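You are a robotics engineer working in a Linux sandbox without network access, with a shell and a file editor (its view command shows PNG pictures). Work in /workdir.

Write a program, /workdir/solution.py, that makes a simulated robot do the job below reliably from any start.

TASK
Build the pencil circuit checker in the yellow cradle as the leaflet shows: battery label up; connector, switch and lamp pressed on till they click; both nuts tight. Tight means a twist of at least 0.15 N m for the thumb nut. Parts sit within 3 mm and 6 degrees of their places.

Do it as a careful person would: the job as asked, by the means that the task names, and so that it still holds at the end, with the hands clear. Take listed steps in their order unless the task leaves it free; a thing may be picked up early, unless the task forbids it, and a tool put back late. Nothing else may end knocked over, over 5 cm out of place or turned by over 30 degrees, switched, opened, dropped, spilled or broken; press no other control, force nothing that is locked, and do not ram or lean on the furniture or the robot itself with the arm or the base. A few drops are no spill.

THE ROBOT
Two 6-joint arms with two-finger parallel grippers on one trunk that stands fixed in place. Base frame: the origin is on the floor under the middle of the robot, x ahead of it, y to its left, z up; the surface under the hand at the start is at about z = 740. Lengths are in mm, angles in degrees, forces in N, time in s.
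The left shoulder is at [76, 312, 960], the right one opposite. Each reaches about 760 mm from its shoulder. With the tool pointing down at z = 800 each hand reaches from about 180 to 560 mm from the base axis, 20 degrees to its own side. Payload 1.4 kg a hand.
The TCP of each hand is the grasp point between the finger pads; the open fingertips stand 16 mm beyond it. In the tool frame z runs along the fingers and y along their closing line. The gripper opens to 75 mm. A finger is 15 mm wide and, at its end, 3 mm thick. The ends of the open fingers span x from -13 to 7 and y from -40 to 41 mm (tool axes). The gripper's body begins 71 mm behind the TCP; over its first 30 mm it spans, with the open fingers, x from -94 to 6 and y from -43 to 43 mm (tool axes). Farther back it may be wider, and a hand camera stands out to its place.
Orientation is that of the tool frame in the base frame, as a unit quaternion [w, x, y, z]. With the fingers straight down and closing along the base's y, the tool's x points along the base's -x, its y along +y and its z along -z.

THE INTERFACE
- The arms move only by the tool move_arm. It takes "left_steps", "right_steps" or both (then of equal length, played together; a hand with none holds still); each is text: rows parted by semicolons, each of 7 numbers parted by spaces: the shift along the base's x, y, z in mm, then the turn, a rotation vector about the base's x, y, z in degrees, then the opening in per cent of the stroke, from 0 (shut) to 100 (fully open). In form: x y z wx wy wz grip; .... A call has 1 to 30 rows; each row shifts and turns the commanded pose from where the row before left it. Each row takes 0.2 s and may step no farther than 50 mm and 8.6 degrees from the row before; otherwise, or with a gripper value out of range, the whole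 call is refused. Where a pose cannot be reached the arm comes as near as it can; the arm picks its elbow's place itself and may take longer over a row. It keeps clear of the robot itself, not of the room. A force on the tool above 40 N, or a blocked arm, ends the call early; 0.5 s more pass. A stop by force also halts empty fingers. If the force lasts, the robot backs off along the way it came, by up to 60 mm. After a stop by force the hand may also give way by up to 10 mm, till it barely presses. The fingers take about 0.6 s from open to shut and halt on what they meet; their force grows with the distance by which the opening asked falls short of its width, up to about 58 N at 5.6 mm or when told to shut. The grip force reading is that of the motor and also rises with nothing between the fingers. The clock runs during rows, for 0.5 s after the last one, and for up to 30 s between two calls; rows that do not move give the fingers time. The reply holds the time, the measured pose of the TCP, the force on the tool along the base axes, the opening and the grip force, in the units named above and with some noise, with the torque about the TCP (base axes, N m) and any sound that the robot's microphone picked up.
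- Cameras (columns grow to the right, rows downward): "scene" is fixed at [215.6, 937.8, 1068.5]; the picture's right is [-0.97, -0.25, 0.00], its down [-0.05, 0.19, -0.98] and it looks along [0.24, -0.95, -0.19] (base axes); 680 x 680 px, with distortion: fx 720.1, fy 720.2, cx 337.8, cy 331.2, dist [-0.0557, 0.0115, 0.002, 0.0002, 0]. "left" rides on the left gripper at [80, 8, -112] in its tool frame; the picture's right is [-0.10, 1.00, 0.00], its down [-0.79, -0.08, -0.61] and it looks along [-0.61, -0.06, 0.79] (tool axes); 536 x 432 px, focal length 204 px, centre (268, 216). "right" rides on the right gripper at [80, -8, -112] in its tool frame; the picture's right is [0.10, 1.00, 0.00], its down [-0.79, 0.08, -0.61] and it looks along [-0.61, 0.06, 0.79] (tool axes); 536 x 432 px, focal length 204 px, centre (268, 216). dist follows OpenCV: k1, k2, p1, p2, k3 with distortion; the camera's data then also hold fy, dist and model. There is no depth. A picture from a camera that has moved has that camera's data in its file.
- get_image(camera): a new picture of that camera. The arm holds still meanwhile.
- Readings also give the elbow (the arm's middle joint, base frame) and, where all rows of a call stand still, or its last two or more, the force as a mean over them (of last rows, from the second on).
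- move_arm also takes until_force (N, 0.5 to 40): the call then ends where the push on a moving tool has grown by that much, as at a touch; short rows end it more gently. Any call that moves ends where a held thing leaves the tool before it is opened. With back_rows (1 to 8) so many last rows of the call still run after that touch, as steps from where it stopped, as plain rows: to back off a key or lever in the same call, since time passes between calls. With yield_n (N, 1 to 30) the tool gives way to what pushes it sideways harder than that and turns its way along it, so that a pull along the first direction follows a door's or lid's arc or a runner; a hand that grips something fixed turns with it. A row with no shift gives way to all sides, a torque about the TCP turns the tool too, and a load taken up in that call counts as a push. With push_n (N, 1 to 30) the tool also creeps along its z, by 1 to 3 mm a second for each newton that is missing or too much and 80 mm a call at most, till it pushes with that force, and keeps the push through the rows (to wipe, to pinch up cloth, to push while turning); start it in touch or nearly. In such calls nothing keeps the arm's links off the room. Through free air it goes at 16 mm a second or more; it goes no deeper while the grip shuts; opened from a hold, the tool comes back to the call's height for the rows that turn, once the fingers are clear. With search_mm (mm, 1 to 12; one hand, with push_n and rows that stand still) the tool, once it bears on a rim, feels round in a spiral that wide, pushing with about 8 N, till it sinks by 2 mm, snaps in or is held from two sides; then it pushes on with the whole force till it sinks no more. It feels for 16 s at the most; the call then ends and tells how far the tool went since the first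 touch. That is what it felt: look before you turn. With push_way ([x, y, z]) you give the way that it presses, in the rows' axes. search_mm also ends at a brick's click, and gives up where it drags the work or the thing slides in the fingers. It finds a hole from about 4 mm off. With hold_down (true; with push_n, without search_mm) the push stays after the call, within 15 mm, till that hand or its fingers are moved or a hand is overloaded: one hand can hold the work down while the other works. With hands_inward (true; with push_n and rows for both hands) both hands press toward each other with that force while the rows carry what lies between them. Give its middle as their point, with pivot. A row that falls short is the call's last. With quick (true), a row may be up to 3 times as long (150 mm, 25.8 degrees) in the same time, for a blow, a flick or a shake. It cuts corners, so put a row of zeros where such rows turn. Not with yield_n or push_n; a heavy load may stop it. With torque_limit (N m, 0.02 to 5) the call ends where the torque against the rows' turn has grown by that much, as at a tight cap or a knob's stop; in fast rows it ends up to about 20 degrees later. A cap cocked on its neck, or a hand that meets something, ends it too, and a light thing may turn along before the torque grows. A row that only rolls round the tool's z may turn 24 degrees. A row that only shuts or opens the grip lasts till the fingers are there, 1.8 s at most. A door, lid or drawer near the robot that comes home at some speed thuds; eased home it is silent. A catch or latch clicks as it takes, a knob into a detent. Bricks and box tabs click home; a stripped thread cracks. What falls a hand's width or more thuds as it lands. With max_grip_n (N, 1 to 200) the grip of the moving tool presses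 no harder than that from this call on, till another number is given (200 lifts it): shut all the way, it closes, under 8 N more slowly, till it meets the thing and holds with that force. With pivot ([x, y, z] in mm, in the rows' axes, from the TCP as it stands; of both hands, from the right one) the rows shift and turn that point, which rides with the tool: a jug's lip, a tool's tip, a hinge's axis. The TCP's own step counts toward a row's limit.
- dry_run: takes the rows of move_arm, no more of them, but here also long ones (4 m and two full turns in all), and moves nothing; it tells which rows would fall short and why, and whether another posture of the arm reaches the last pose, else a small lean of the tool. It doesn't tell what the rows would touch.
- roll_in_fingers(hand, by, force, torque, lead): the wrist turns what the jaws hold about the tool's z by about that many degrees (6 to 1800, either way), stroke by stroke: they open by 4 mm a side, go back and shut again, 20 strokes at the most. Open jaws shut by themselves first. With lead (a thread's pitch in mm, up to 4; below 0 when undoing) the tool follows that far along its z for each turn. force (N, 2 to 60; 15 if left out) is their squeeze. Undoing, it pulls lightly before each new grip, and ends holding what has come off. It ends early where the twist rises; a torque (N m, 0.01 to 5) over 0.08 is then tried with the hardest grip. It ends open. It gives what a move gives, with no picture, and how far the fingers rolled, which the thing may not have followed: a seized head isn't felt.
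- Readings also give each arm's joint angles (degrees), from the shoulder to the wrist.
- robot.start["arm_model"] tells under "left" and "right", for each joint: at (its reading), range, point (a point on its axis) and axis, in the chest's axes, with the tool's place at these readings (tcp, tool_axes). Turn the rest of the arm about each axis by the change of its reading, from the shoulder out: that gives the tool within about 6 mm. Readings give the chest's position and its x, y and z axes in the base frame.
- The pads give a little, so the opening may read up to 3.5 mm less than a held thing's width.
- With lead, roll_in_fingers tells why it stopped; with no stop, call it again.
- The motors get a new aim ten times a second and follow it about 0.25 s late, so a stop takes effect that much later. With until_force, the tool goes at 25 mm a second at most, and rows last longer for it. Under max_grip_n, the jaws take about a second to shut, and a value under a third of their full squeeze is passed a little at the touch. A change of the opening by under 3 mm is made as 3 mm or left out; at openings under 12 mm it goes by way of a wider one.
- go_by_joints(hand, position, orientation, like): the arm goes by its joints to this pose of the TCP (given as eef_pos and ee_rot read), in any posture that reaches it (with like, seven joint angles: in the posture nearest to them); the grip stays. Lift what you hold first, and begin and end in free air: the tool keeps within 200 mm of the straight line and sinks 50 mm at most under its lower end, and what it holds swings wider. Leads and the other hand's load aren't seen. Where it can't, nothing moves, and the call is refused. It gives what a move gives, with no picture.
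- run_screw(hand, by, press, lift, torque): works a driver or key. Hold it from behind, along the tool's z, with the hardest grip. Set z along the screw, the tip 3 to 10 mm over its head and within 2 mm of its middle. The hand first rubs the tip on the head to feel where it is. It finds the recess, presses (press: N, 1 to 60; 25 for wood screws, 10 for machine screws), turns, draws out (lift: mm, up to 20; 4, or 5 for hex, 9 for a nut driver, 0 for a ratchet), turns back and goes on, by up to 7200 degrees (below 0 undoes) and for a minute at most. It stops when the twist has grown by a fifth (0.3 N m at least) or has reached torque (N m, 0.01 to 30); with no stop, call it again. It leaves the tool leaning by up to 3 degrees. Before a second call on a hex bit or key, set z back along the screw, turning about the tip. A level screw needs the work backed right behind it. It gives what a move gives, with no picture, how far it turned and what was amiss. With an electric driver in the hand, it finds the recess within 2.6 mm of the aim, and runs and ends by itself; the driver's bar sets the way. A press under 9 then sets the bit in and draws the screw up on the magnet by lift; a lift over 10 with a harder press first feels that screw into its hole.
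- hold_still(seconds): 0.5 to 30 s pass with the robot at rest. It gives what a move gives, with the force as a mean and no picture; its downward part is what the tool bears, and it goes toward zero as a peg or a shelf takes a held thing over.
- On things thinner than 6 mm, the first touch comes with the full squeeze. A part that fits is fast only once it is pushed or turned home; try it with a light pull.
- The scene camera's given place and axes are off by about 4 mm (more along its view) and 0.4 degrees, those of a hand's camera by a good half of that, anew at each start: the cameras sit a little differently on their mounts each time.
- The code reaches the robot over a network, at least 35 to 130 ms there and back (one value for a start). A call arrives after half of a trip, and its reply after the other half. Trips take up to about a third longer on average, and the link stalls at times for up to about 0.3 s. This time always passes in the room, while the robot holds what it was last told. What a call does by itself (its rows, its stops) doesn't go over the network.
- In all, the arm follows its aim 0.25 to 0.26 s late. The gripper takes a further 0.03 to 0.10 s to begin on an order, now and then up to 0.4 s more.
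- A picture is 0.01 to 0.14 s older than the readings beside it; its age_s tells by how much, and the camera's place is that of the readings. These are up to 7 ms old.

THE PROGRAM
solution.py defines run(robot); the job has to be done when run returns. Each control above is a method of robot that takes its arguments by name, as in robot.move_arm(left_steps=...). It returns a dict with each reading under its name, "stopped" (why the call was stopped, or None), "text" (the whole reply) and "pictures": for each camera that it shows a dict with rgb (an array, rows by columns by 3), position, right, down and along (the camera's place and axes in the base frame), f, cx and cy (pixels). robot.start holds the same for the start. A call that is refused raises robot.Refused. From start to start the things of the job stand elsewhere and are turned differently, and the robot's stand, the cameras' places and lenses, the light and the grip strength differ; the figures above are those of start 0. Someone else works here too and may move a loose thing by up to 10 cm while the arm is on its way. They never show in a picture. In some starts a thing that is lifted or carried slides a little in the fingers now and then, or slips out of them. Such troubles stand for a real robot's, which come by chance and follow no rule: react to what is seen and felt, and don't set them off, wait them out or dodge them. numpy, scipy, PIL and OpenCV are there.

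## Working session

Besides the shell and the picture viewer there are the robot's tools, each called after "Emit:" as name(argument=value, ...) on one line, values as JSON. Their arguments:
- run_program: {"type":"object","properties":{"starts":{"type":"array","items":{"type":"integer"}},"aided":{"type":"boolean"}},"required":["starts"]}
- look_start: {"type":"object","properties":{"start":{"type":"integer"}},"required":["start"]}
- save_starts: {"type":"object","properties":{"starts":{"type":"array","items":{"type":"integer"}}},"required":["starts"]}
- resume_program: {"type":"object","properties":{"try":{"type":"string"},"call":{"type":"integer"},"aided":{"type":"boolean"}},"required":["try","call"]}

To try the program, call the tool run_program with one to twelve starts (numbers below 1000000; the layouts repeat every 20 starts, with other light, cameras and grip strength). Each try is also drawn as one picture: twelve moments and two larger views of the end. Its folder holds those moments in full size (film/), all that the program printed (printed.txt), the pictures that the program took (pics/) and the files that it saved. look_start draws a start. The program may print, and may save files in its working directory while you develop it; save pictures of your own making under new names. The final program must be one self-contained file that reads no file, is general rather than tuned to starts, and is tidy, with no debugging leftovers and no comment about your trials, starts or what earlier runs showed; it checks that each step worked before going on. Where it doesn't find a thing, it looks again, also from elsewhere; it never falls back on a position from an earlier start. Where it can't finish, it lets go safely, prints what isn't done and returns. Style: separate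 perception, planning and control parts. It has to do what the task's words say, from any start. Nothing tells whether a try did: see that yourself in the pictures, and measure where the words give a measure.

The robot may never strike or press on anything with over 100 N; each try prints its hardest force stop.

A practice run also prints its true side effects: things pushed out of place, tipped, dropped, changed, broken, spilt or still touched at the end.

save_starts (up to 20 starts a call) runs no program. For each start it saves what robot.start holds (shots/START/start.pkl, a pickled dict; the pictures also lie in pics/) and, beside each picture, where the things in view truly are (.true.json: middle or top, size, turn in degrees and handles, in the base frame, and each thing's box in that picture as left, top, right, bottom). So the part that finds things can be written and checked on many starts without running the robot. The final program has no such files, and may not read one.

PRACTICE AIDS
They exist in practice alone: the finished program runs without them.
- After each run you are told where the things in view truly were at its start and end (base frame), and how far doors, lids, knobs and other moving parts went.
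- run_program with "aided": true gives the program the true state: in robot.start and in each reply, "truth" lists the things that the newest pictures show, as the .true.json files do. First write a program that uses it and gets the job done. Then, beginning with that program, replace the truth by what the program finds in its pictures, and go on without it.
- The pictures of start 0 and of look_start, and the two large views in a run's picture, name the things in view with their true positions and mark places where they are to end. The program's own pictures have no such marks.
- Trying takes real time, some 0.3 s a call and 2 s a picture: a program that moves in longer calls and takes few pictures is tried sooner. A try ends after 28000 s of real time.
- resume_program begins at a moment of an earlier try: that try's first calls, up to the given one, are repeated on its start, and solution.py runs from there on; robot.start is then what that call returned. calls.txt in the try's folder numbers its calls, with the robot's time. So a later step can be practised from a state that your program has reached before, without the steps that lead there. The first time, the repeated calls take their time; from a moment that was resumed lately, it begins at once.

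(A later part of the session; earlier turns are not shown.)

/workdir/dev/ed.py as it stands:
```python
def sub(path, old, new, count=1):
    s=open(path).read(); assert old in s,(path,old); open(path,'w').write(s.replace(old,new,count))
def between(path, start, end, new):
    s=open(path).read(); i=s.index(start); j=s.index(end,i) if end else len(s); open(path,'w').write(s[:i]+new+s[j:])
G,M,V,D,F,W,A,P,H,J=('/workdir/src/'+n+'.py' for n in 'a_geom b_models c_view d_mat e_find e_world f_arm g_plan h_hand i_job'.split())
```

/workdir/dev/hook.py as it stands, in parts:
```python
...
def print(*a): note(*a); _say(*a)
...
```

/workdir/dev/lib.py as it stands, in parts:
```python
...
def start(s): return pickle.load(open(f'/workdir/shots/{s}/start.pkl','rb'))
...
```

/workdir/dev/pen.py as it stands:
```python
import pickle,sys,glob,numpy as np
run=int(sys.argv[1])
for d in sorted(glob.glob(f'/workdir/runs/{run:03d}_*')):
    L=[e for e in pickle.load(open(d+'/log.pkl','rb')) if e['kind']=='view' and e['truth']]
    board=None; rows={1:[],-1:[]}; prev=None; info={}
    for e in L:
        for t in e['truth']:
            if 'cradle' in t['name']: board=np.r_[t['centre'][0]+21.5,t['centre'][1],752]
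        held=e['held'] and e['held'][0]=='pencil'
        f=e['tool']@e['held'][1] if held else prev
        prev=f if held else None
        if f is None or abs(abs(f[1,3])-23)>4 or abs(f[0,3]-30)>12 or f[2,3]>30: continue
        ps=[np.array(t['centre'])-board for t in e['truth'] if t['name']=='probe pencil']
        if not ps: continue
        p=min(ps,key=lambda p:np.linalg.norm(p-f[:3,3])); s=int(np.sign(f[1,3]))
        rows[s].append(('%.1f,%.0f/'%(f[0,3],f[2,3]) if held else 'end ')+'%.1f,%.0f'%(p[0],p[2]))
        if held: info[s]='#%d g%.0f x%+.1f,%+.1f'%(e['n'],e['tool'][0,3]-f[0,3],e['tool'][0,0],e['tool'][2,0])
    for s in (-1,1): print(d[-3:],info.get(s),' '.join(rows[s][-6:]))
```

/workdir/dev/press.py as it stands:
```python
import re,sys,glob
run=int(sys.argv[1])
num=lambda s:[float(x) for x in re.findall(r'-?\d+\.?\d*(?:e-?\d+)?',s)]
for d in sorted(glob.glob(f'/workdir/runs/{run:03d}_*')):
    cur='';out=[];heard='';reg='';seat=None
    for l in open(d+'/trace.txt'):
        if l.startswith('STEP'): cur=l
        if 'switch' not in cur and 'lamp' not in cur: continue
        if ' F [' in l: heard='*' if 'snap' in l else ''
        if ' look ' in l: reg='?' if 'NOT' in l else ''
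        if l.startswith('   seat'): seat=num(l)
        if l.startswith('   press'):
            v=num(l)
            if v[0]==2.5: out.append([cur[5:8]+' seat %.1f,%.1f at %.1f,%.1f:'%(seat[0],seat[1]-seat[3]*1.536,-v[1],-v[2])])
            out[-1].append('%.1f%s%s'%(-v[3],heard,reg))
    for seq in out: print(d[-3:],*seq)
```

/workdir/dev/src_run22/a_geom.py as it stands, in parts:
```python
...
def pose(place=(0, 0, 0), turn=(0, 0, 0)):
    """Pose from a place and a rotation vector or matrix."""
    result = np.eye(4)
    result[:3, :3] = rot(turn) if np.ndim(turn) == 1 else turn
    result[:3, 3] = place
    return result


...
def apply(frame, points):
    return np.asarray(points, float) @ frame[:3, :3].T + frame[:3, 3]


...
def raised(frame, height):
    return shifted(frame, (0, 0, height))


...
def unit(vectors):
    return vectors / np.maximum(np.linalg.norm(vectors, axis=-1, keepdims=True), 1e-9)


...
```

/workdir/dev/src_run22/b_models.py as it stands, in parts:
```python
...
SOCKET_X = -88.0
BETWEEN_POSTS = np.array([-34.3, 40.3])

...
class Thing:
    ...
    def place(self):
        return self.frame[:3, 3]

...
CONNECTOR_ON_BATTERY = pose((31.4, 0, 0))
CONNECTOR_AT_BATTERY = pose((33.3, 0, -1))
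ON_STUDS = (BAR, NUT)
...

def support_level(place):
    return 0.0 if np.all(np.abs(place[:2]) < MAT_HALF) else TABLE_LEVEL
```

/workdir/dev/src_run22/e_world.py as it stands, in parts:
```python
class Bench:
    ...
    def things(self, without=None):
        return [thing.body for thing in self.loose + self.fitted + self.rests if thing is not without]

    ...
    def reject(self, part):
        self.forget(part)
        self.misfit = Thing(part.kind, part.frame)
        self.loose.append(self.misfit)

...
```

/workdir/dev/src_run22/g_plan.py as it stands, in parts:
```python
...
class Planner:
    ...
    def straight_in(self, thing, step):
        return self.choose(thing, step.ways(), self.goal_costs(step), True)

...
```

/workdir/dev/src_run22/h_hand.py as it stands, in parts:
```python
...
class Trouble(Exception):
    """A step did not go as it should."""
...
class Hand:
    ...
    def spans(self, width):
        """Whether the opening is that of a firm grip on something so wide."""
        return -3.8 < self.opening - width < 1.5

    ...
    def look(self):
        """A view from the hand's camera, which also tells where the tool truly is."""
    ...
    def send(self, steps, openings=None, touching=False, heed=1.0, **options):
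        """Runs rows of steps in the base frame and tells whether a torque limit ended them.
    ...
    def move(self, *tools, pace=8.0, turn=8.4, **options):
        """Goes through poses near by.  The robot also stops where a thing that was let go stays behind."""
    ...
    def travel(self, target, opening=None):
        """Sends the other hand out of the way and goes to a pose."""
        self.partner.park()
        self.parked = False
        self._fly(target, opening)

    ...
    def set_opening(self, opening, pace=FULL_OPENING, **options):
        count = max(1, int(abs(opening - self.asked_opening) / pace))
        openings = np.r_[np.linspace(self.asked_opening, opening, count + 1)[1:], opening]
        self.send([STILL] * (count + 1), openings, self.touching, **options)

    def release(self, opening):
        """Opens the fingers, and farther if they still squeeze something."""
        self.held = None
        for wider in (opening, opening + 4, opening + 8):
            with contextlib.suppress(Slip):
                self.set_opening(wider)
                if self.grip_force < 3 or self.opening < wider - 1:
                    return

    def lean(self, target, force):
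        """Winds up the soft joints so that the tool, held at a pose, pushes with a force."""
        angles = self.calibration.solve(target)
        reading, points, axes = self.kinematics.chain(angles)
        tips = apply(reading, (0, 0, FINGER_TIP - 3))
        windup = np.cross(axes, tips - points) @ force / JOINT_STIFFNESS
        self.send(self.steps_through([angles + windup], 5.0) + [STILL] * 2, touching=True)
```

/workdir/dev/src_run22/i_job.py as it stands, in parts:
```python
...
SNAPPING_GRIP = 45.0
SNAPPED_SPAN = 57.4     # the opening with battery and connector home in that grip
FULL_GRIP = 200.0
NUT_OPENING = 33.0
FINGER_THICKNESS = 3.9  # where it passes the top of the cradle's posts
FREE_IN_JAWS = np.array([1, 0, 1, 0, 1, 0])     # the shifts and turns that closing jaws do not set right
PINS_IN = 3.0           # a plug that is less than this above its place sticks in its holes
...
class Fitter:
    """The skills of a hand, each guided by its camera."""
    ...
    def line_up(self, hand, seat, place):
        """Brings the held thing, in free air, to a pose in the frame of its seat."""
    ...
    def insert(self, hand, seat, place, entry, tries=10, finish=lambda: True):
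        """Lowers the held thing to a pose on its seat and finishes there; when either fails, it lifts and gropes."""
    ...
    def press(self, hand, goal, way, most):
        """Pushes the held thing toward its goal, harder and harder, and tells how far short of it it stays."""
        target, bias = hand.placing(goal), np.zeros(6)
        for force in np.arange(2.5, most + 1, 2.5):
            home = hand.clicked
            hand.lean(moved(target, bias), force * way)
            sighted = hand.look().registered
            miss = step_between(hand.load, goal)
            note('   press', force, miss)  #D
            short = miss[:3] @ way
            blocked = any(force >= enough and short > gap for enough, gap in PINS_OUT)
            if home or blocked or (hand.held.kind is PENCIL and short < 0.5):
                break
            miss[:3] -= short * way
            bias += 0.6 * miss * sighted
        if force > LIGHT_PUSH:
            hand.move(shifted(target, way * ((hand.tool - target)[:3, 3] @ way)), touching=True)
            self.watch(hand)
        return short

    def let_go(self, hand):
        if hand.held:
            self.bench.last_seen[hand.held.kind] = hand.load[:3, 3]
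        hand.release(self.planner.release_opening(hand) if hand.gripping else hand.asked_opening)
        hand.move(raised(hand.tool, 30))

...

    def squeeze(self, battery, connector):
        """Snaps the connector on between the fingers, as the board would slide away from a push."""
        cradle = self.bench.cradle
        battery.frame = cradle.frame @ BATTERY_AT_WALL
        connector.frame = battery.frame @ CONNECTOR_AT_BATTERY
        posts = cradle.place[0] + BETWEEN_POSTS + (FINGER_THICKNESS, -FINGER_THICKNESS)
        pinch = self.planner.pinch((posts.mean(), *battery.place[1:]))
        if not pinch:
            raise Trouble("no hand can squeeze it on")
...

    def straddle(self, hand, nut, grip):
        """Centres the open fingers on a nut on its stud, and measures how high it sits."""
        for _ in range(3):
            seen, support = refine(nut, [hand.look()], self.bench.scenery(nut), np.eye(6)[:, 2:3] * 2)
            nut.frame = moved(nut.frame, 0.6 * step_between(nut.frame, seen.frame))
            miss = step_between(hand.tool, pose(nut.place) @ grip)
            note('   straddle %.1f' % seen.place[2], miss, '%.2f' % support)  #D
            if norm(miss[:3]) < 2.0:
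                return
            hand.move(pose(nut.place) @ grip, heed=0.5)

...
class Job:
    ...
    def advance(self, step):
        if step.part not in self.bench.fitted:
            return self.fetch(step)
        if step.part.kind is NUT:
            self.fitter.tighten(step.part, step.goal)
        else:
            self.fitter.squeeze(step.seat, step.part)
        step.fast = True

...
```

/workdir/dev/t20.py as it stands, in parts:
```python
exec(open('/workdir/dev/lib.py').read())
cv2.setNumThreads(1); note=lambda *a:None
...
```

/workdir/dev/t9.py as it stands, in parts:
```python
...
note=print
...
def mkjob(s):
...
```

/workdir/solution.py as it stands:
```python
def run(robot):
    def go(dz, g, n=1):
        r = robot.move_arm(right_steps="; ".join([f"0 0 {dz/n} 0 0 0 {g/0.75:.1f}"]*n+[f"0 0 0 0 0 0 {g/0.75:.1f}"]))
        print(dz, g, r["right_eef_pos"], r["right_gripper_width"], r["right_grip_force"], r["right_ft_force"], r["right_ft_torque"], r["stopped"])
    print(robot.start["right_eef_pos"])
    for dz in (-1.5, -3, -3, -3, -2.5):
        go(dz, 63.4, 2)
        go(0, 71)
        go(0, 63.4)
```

```bash
cd /workdir && cat > /tmp/e2.py <<'E'
import sys; sys.path.insert(0,'/workdir/dev')
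from ed import *
between(J,'    def squeeze(self','    def straddle(self','''    def squeeze(self):
        """Presses battery and connector together between the fingers, and tells whether they went home."""
        cradle = self.bench.cradle
        pinch = self.planner.pinch(apply(cradle.frame, BETWEEN_POSTS))
        if not pinch:
            raise Trouble("no hand can squeeze it on")
        hand, tool = pinch
        hand.travel(raised(tool, 32), FULL_OPENING)
        hand.look()
        hand.set_opening(PINCH_OPENING)
        note('  pinch', hand.side, tool[:3, 2], tool[:3, 0])  #D
        hand.clicked = False
        with contextlib.suppress(Trouble):
            self.insert(hand, cradle, inv(cradle.frame) @ tool, 13.5, tries=1)
            hand.send([STILL] * 4, 0, touching=True, max_grip_n=SNAPPING_GRIP)
        span = hand.opening
        hand.release(PINCH_OPENING - 3)
        hand.move(raised(hand.tool, 30))
        return hand.clicked or abs(span - SNAPPED_SPAN) < 0.7

    def square_up(self, step):
        """Takes the connector by its ends where it stands, and sets it against the terminals again."""
        step.part.frame = step.seat.frame @ CONNECTOR_AT_BATTERY
        if transfer := self.planner.straight_in(step.part, step):
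            hand, grip, tool = transfer.hand, transfer.grip, transfer.source @ transfer.grip.tool
            hand.travel(raised(tool, 32), transfer.opening)
            hand.look()
            self.line_up(hand, step.seat, inv(step.seat.frame) @ raised(tool, 15))
            hand.move(tool, touching=True)
            hand.set_opening(grip.width - 8, pace=3, max_grip_n=FULL_GRIP)
            if hand.spans(grip.width):
                hand.held = Thing(CONNECTOR, inv(grip.tool))
                self.press(hand, step.goal, -unit(step.rest), step.push)
            self.let_go(hand)

    def snap_on(self, step):
        """Gets the connector to click home by a squeeze, as the board would slide away from a push."""
        battery, connector = step.seat, step.part
        for attempt in range(5):
            if attempt:
                self.square_up(step)
            battery.frame = self.bench.cradle.frame @ BATTERY_AT_WALL
            if self.squeeze():
                connector.frame = battery.frame @ CONNECTOR_ON_BATTERY
                return
        self.bench.reject(connector)
        raise Trouble("it does not click home")

''')
sub(J,'self.fitter.squeeze(step.seat, step.part)','self.fitter.snap_on(step)')
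sub(J,'SNAPPED_SPAN = 57.4 ','PINCH_OPENING = 65.0    # just fits between the cradle\'s posts, which guide the fingers\nSNAPPED_SPAN = 57.2 ')
sub(J,'''FINGER_THICKNESS = 3.9  # where it passes the top of the cradle's posts\n''','')
sub(J,'        if force > LIGHT_PUSH:\n','        if hand.held.kind is not PENCIL:\n')
sub(M,'BETWEEN_POSTS = np.array([-34.3, 40.3])','BETWEEN_POSTS = np.array([3.4, 0, 13.7])')
sub(M,'CONNECTOR_AT_BATTERY = pose((33.3, 0, -1))','CONNECTOR_AT_BATTERY = pose((35.5, 0, -1.5))')
sub(M,'''def support_level(place):
''','''def support_level(place):
    """The height of the table, the mat or the cradle's floor at a place."""
    floor = CRADLE.solids[0].corners
    if np.all((floor.min(0) < place)[:2] & (place < floor.max(0))[:2]):
        return floor[:, 2].max()
''')
between(H,'    def release(self','    def lean(self','''    def release(self, opening):
        """Opens the fingers: farther if they still squeeze something, less far if they wedge between things."""
        self.held, gripped = None, self.opening
        for wider in (opening, opening + 4, opening + 8):
            with contextlib.suppress(Slip):
                self.set_opening(wider)
                if self.opening < wider - 2.5:
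                    self.set_opening(max(self.opening - 3, (gripped + self.opening) / 2))
                if self.grip_force < 3 or self.opening < wider - 1:
                    return

''')
E
python3 /tmp/e2.py; grep -n "support_level" src/*.py; cat build.sh; cat dev/t9.py | head -30; python3 dev/pen.py 22; python3 dev/press.py 22; ls dev
```

```text
src/b_models.py:191:def support_level(place):
src/e_find.py:96:    levels = {support_level(view.on_plane(middle, 8)[0] * scale) for scale in (0.92, 1.12)}
src/e_world.py:79:            if thing.kind in rests and support_level(thing.place) == 0:
src/g_plan.py:152:        return np.array([self.awkwardness(frame @ tools, support_level(frame[:3, 3])) for frame in frames])
src/g_plan.py:165:        beside_board = [(BOARD, pose())] if support_level(thing.place) < 0 else []
#!/bin/sh
# build.sh [extra files]: src + extras + dev hooks
cd /workdir; cat src/*.py "$@" dev/hook.py > solution.py; python3 -m py_compile solution.py
exec(open('dev/lib.py').read())
note=print
class R: pass
def mkjob(s):
    r=R(); r.start=start(s); j=Job(r); b=board_of(s)
    for h in j.hands: h.calibration=Calibration(h.kinematics,pose(-b))
    j.bench.base=pose(-b); j.bench.loose=[Thing(k,f) for k,f in true_things(truth(s),b)]
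    for t in j.bench.loose:
        if t.kind is PENCIL: t.frame=pose(t.place)
    j.bench.rests=[Thing(PENCIL_REST,pose((x,y,0))) for x in (-55,45) for y in (125,175)]+[Thing(PLUG_REST,pose((x,-250,0),(0,0,90))) for x in (-45,55)]
    if s==9: j.bench.loose.append(Thing(BAR,BAR.resting((-168.4,39),rot((0,0,91))@rot((90,0,0)),-12)))
    if s==15: j.bench.loose.append(Thing(SWITCH,SWITCH.resting((3.8,-356.6),rot((0,0,-20))@rot((90,0,0)),-12)))
    if s==3: j.bench.loose.append(Thing(SWITCH,SWITCH.resting((172,-259),rot((0,0,-50))@rot((0,90,0)),-12)))
    return j
if __name__=='__main__':
  if len(sys.argv)>2: note=lambda *a:None
  rng=np.random.default_rng(1)
  for s in map(int,sys.argv[1:]):
    j=mkjob(s); steps=j.steps; out=[]; t0=time.time()
    def settle(t,tr):
        turn=max([l@tw[:3,:3] for l in t.kind.lies for tw in t.kind.twins],key=lambda l:np.sum(l*tr.destination[:3,:3]))
        t.frame=t.kind.resting(tr.destination[:3,3],turn,2*(t.kind in (SWITCH,LAMP) and turn[2,2]>.9))
    def show(t,tr): out.append('%s%s:%s%.0f/%.0f'%('' if tr.final else '*',t.kind.name[:3],tr.hand.side[0],*[np.degrees(np.arccos(min(1,-(f@tr.grip.tool)[2,2]))) for f in (tr.source,tr.destination)]))
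    for st in steps:
        kind=st.part.kind
        if kind is PENCIL:
            room=Obstacles([(PENCIL_ROOM,pose())])
            for t in j.bench.loose:
                if t.kind is not PENCIL and room.clearance([t.body],1)<1:
                    tr=j.planner.by_way_of_mat(t,next(x for x in steps if x.part.kind is t.kind)); show(t,tr); settle(t,tr)
202 #220 g-5 x-0.9,-0.4 31.7,28/31.5,28 32.1,23/32.5,24 31.7,19/31.5,19 30.8,19/30.5,19 29.7,19/29.5,19 end 29.5,19
202 #243 g-3 x-1.0,-0.3 30.2,28/30.5,28 32.1,28/32.5,28 31.8,23/31.5,23 31.9,19/32.5,19 29.7,19/29.5,19 end 29.5,19
203 None 
203 None 
205 None 
205 None 
207 #166 g-26 x-0.9,-0.4 30.2,25/29.5,25 32.1,26/30.5,27 32.7,23/31.5,23 33.2,20/32.5,21 30.0,19/29.5,19 end 29.5,19
207 #197 g-4 x-0.9,-0.4 31.3,28/31.5,29 32.2,28/32.5,28 32.7,23/32.5,24 32.2,19/32.5,19 29.8,19/29.5,19 end 29.5,19
208 #165 g-3 x-1.0,-0.3 32.1,28/32.5,29 32.1,24/32.5,24 32.2,19/32.5,19 30.1,19/30.5,19 29.6,19/29.5,19 end 29.5,19
208 #202 g-1 x-1.0,-0.1 31.8,28/31.5,28 31.3,23/31.5,23 31.4,19/31.5,19 30.0,19/29.5,19 29.9,19/29.5,19 end 30.5,19
213 #157 g-0 x-1.0,-0.0 32.9,28/32.5,28 32.2,28/31.5,28 32.4,23/31.5,23 31.0,20/30.5,19 29.6,20/29.5,19 end 29.5,19
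213 #178 g-0 x-1.0,+0.0 31.7,27/31.5,28 31.8,23/32.5,24 30.9,18/31.5,19 29.5,18/29.5,19 end 29.5,19
214 #158 g-37 x-0.9,-0.4 32.0,29/31.5,29 31.4,22/31.5,23 31.7,19/31.5,19 31.3,19/31.5,19 29.9,19/29.5,19 end 30.5,19
214 #193 g-5 x-0.9,-0.4 32.4,29/32.5,30 30.9,23/30.5,24 31.1,18/30.5,19 30.9,18/30.5,19 30.0,18/29.5,19 end 29.5,19
215 #141 g-6 x-0.9,-0.4 32.3,28/31.5,29 32.4,28/31.5,29 33.0,24/32.5,24 33.1,19/32.5,20 29.9,19/29.5,19 end 30.5,19
215 #167 g-3 x-1.0,-0.3 31.7,27/31.5,27 32.8,23/33.5,24 32.1,19/32.5,19 30.4,19/30.5,19 29.6,19/29.5,19 end 30.5,19
216 #166 g2 x-1.0,+0.0 30.8,27/31.5,28 31.5,27/32.5,28 32.4,24/33.5,24 31.8,19/32.5,19 29.4,19/30.5,19 end 29.5,19
216 #191 g-1 x-1.0,-0.1 33.0,27/33.5,27 32.4,28/32.5,28 32.5,23/32.5,23 32.3,19/32.5,19 29.7,19/29.5,19 end 29.5,19
217 #195 g-3 x-1.0,-0.1 31.9,27/30.5,28 32.7,29/31.5,30 32.5,23/31.5,24 32.6,18/31.5,19 29.7,18/29.5,19 end 29.5,19
217 #227 g-3 x-1.0,-0.1 32.3,28/32.5,29 32.2,23/32.5,24 32.3,18/32.5,19 30.0,18/29.5,19 30.0,18/29.5,19 end 29.5,19
218 #166 g-4 x-1.0,-0.3 32.1,28/31.5,28 31.1,19/31.5,19 31.2,19/31.5,19 30.6,19/30.5,19 30.0,19/29.5,19 end 29.5,19
218 #195 g-1 x-1.0,-0.2 31.7,27/32.5,27 30.8,21/31.5,21 31.4,21/31.5,20 31.4,19/31.5,19 29.4,19/29.5,19 end 29.5,19
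219 #181 g-4 x-1.0,-0.3 32.7,28/31.5,28 32.4,28/31.5,29 32.6,23/31.5,24 32.7,18/31.5,19 29.7,19/29.5,19 end 29.5,19
219 #215 g-1 x-1.0,-0.1 34.2,28/34.5,28 31.4,27/31.5,28 31.9,23/32.5,23 31.7,19/32.5,20 29.6,19/30.5,19 end 30.5,19
202 swi seat -0.1,0.5 at 0.1,-0.2: 4.0 3.9 1.1* 0.3
202 lam seat -0.1,0.5 at -0.4,0.1: 6.0 4.5 1.1* 0.9
207 swi seat 0.5,0.6 at 0.2,-0.4: 3.5 3.5 0.4* 0.3
207 lam seat 0.6,0.3 at -0.3,-0.3: 4.5 1.3* 0.5
208 swi seat 0.4,0.6 at 0.0,-0.5: 4.5 4.0 0.8* 0.6
208 lam seat 0.4,0.3 at 0.2,0.1: 4.5 1.5* 0.6
213 swi seat 0.5,0.7 at 0.0,-0.8: 5.8 5.8 5.7 3.8 0.4* 0.3
213 lam seat 0.3,-0.5 at -0.2,-0.2: 5.9 5.9 5.8 5.8 5.8
213 lam seat 0.7,-0.7 at -0.2,0.5: 5.8 5.3 4.1 3.5 -0.1* -0.1
214 swi seat 0.5,0.6 at 0.2,-0.3: 4.2 4.1 1.0* 0.2
214 lam seat 0.5,0.2 at -0.1,-0.4: 4.4 4.4 1.7* 0.9
215 swi seat 0.0,0.8 at 0.2,-0.7: 4.6 3.9 0.5* 0.5
215 lam seat -0.1,0.2 at 0.1,-0.6: 5.2 2.1* 1.1
216 swi seat 0.6,0.5 at 0.2,0.0: 3.9 1.0* 0.1
216 lam seat 0.6,0.2 at 0.1,0.1: 1.8* 0.8
217 swi seat -0.1,0.8 at -0.5,0.1: 4.8 4.1 1.6* 0.7
217 lam seat 0.1,0.8 at -0.0,0.4: 3.9 3.4 0.7* 0.3
218 swi seat 0.3,0.5 at 0.3,-0.5: 6.2 4.4 0.7* 0.7
218 lam seat 0.3,0.5 at -0.6,-0.1: 4.5 4.0 0.8* 0.7
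219 swi seat 0.5,0.6 at 0.4,-0.4: 4.5 3.7 0.7* 0.7
219 lam seat 0.5,0.4 at -0.0,-0.3: 4.5 1.2* 1.1
base.py
caught.sh
colours.pkl
ed.py
ends.py
exp_crack.py
exp_dry.py
exp_nudge.py
exp_prof.py
exp_short.py
exp_stiff.py
exp_strat.py
exp_survey.py
f1.py
f2.py
f3.py
f4.py
f5.py
fitdims.py
hook.py
kin.py
lib.py
loc0.py
nuts.py
pen.py
plot.py
posed.pkl
press.py
reach.py
s1.py
see.py
src_run16
src_run18
src_run19
src_run20
src_run21
src_run22
t1.py
t10.py
t11.py
t12.py
t13.py
t14.py
t15.py
t16.py
t17.py
t18.py
t19.py
t2.py
t20.py
t3.py
t4.py
t5.py
t6.py
t7.py
t8.py
t9.py
tri.py
tru.py
u1.py
u2.py
u3.py
u4.py
u5.py
u6.py
viz.py
```

```bash
cd /workdir && cat > dev/exp_snap.py <<'E'

_leaflet=leaflet
def leaflet(cradle): return _leaflet(cradle)[:2]
_squeeze=Fitter.squeeze; _n=[0]
def _bad(self):
    _n[0]+=1
    if _n[0]>1: return _squeeze(self)
    cradle=self.bench.cradle
    hand,tool=self.planner.pinch(apply(cradle.frame,(1.3,0,13.7)))
    k=int(abs(hand.robot.start['right_ft_force'][0])*10)%3
    note('SABOTAGE',k)
    if k==0: return _squeeze(self)
    hand.travel(raised(tool,32),FULL_OPENING); hand.look(); hand.set_opening(61)
    with contextlib.suppress(Trouble): self.insert(hand,cradle,inv(cradle.frame)@tool,13.5,tries=1)
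    hand.send([np.array([.7*k,0,0,0,0,0])]*2,64.2,touching=True)
    hand.move(raised(hand.tool,30)); hand.look()
    return _squeeze(self) if k==1 else False
Fitter.squeeze=_bad
E
export OMP_NUM_THREADS=1; ./build.sh dev/exp_snap.py; python3 - <<'E'
import sys
sys.argv=['x']
__name__='m'
exec(open('/workdir/dev/t9.py').read())
note=lambda *a:None
for s in (0,3,5,10,12,16):
    j=mkjob(s); b,c=j.steps[:2]
    j.bench.loose=[t for t in j.bench.loose if t.kind not in (BATTERY,CONNECTOR)]
    b.part.frame=BATTERY_AT_WALL; j.bench.fitted=[b.part,c.part]
    for x in (32.1,34,36):
        c.part.frame=pose((x,0,12.2)); t=j.planner.straight_in(c.part,c)
        print(s,x,t and (t.hand.side,t.opening,t.grip.width,(t.source@t.grip.tool)[:3,2],apply(t.source@t.grip.tool,(0,0,15.7))))
E
```

```text
0 32.1 ('left', np.float64(38.6), np.float64(25.6), array([ 0.5 ,  0.  , -0.87]), array([36.6,  0. , 12.2]))
0 34 ('left', np.float64(38.6), np.float64(25.6), array([ 0.5 ,  0.  , -0.87]), array([38.5,  0. , 12.2]))
0 36 ('left', np.float64(38.6), np.float64(25.6), array([ 0.5 ,  0.  , -0.87]), array([39.5 ,  0.  , 13.93]))
3 32.1 ('right', np.float64(38.6), np.float64(25.6), array([ 0.26,  0.  , -0.97]), array([33.99,  0.  , 10.75]))
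3 34 ('right', np.float64(38.6), np.float64(25.6), array([ 0.26,  0.  , -0.97]), array([35.89,  0.  , 10.75]))
3 36 ('right', np.float64(38.6), np.float64(25.6), array([ 0.26,  0.  , -0.97]), array([37.5,  0. , 12.2]))
5 32.1 ('left', np.float64(38.6), np.float64(25.6), array([ 0.13,  0.  , -0.99]), array([32.1,  0. , 12.2]))
5 34 ('left', np.float64(38.6), np.float64(25.6), array([ 0.13,  0.  , -0.99]), array([34.2 ,  0.  , 10.71]))
5 36 ('left', np.float64(38.6), np.float64(25.6), array([ 0.13,  0.  , -0.99]), array([36. ,  0. , 12.2]))
10 32.1 ('left', np.float64(38.6), np.float64(25.6), array([ 0.13,  0.  , -0.99]), array([32.1,  0. , 12.2]))
10 34 ('left', np.float64(38.6), np.float64(25.6), array([ 0.13,  0.  , -0.99]), array([34.2 ,  0.  , 10.71]))
10 36 ('left', np.float64(38.6), np.float64(25.6), array([ 0.13,  0.  , -0.99]), array([36. ,  0. , 12.2]))
12 32.1 ('left', np.float64(38.6), np.float64(25.6), array([ 0.13,  0.  , -0.99]), array([32.1,  0. , 12.2]))
12 34 ('left', np.float64(38.6), np.float64(25.6), array([ 0.13,  0.  , -0.99]), array([34.2 ,  0.  , 10.71]))
12 36 ('left', np.float64(38.6), np.float64(25.6), array([ 0.,  0., -1.]), array([36. ,  0. , 12.2]))
16 32.1 ('right', np.float64(38.6), np.float64(25.6), array([ 0.13,  0.  , -0.99]), array([32.1,  0. , 12.2]))
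16 34 ('right', np.float64(38.6), np.float64(25.6), array([ 0.13,  0.  , -0.99]), array([34.2 ,  0.  , 10.71]))
16 36 ('right', np.float64(38.6), np.float64(25.6), array([ 0.13,  0.  , -0.99]), array([36. ,  0. , 12.2]))
```

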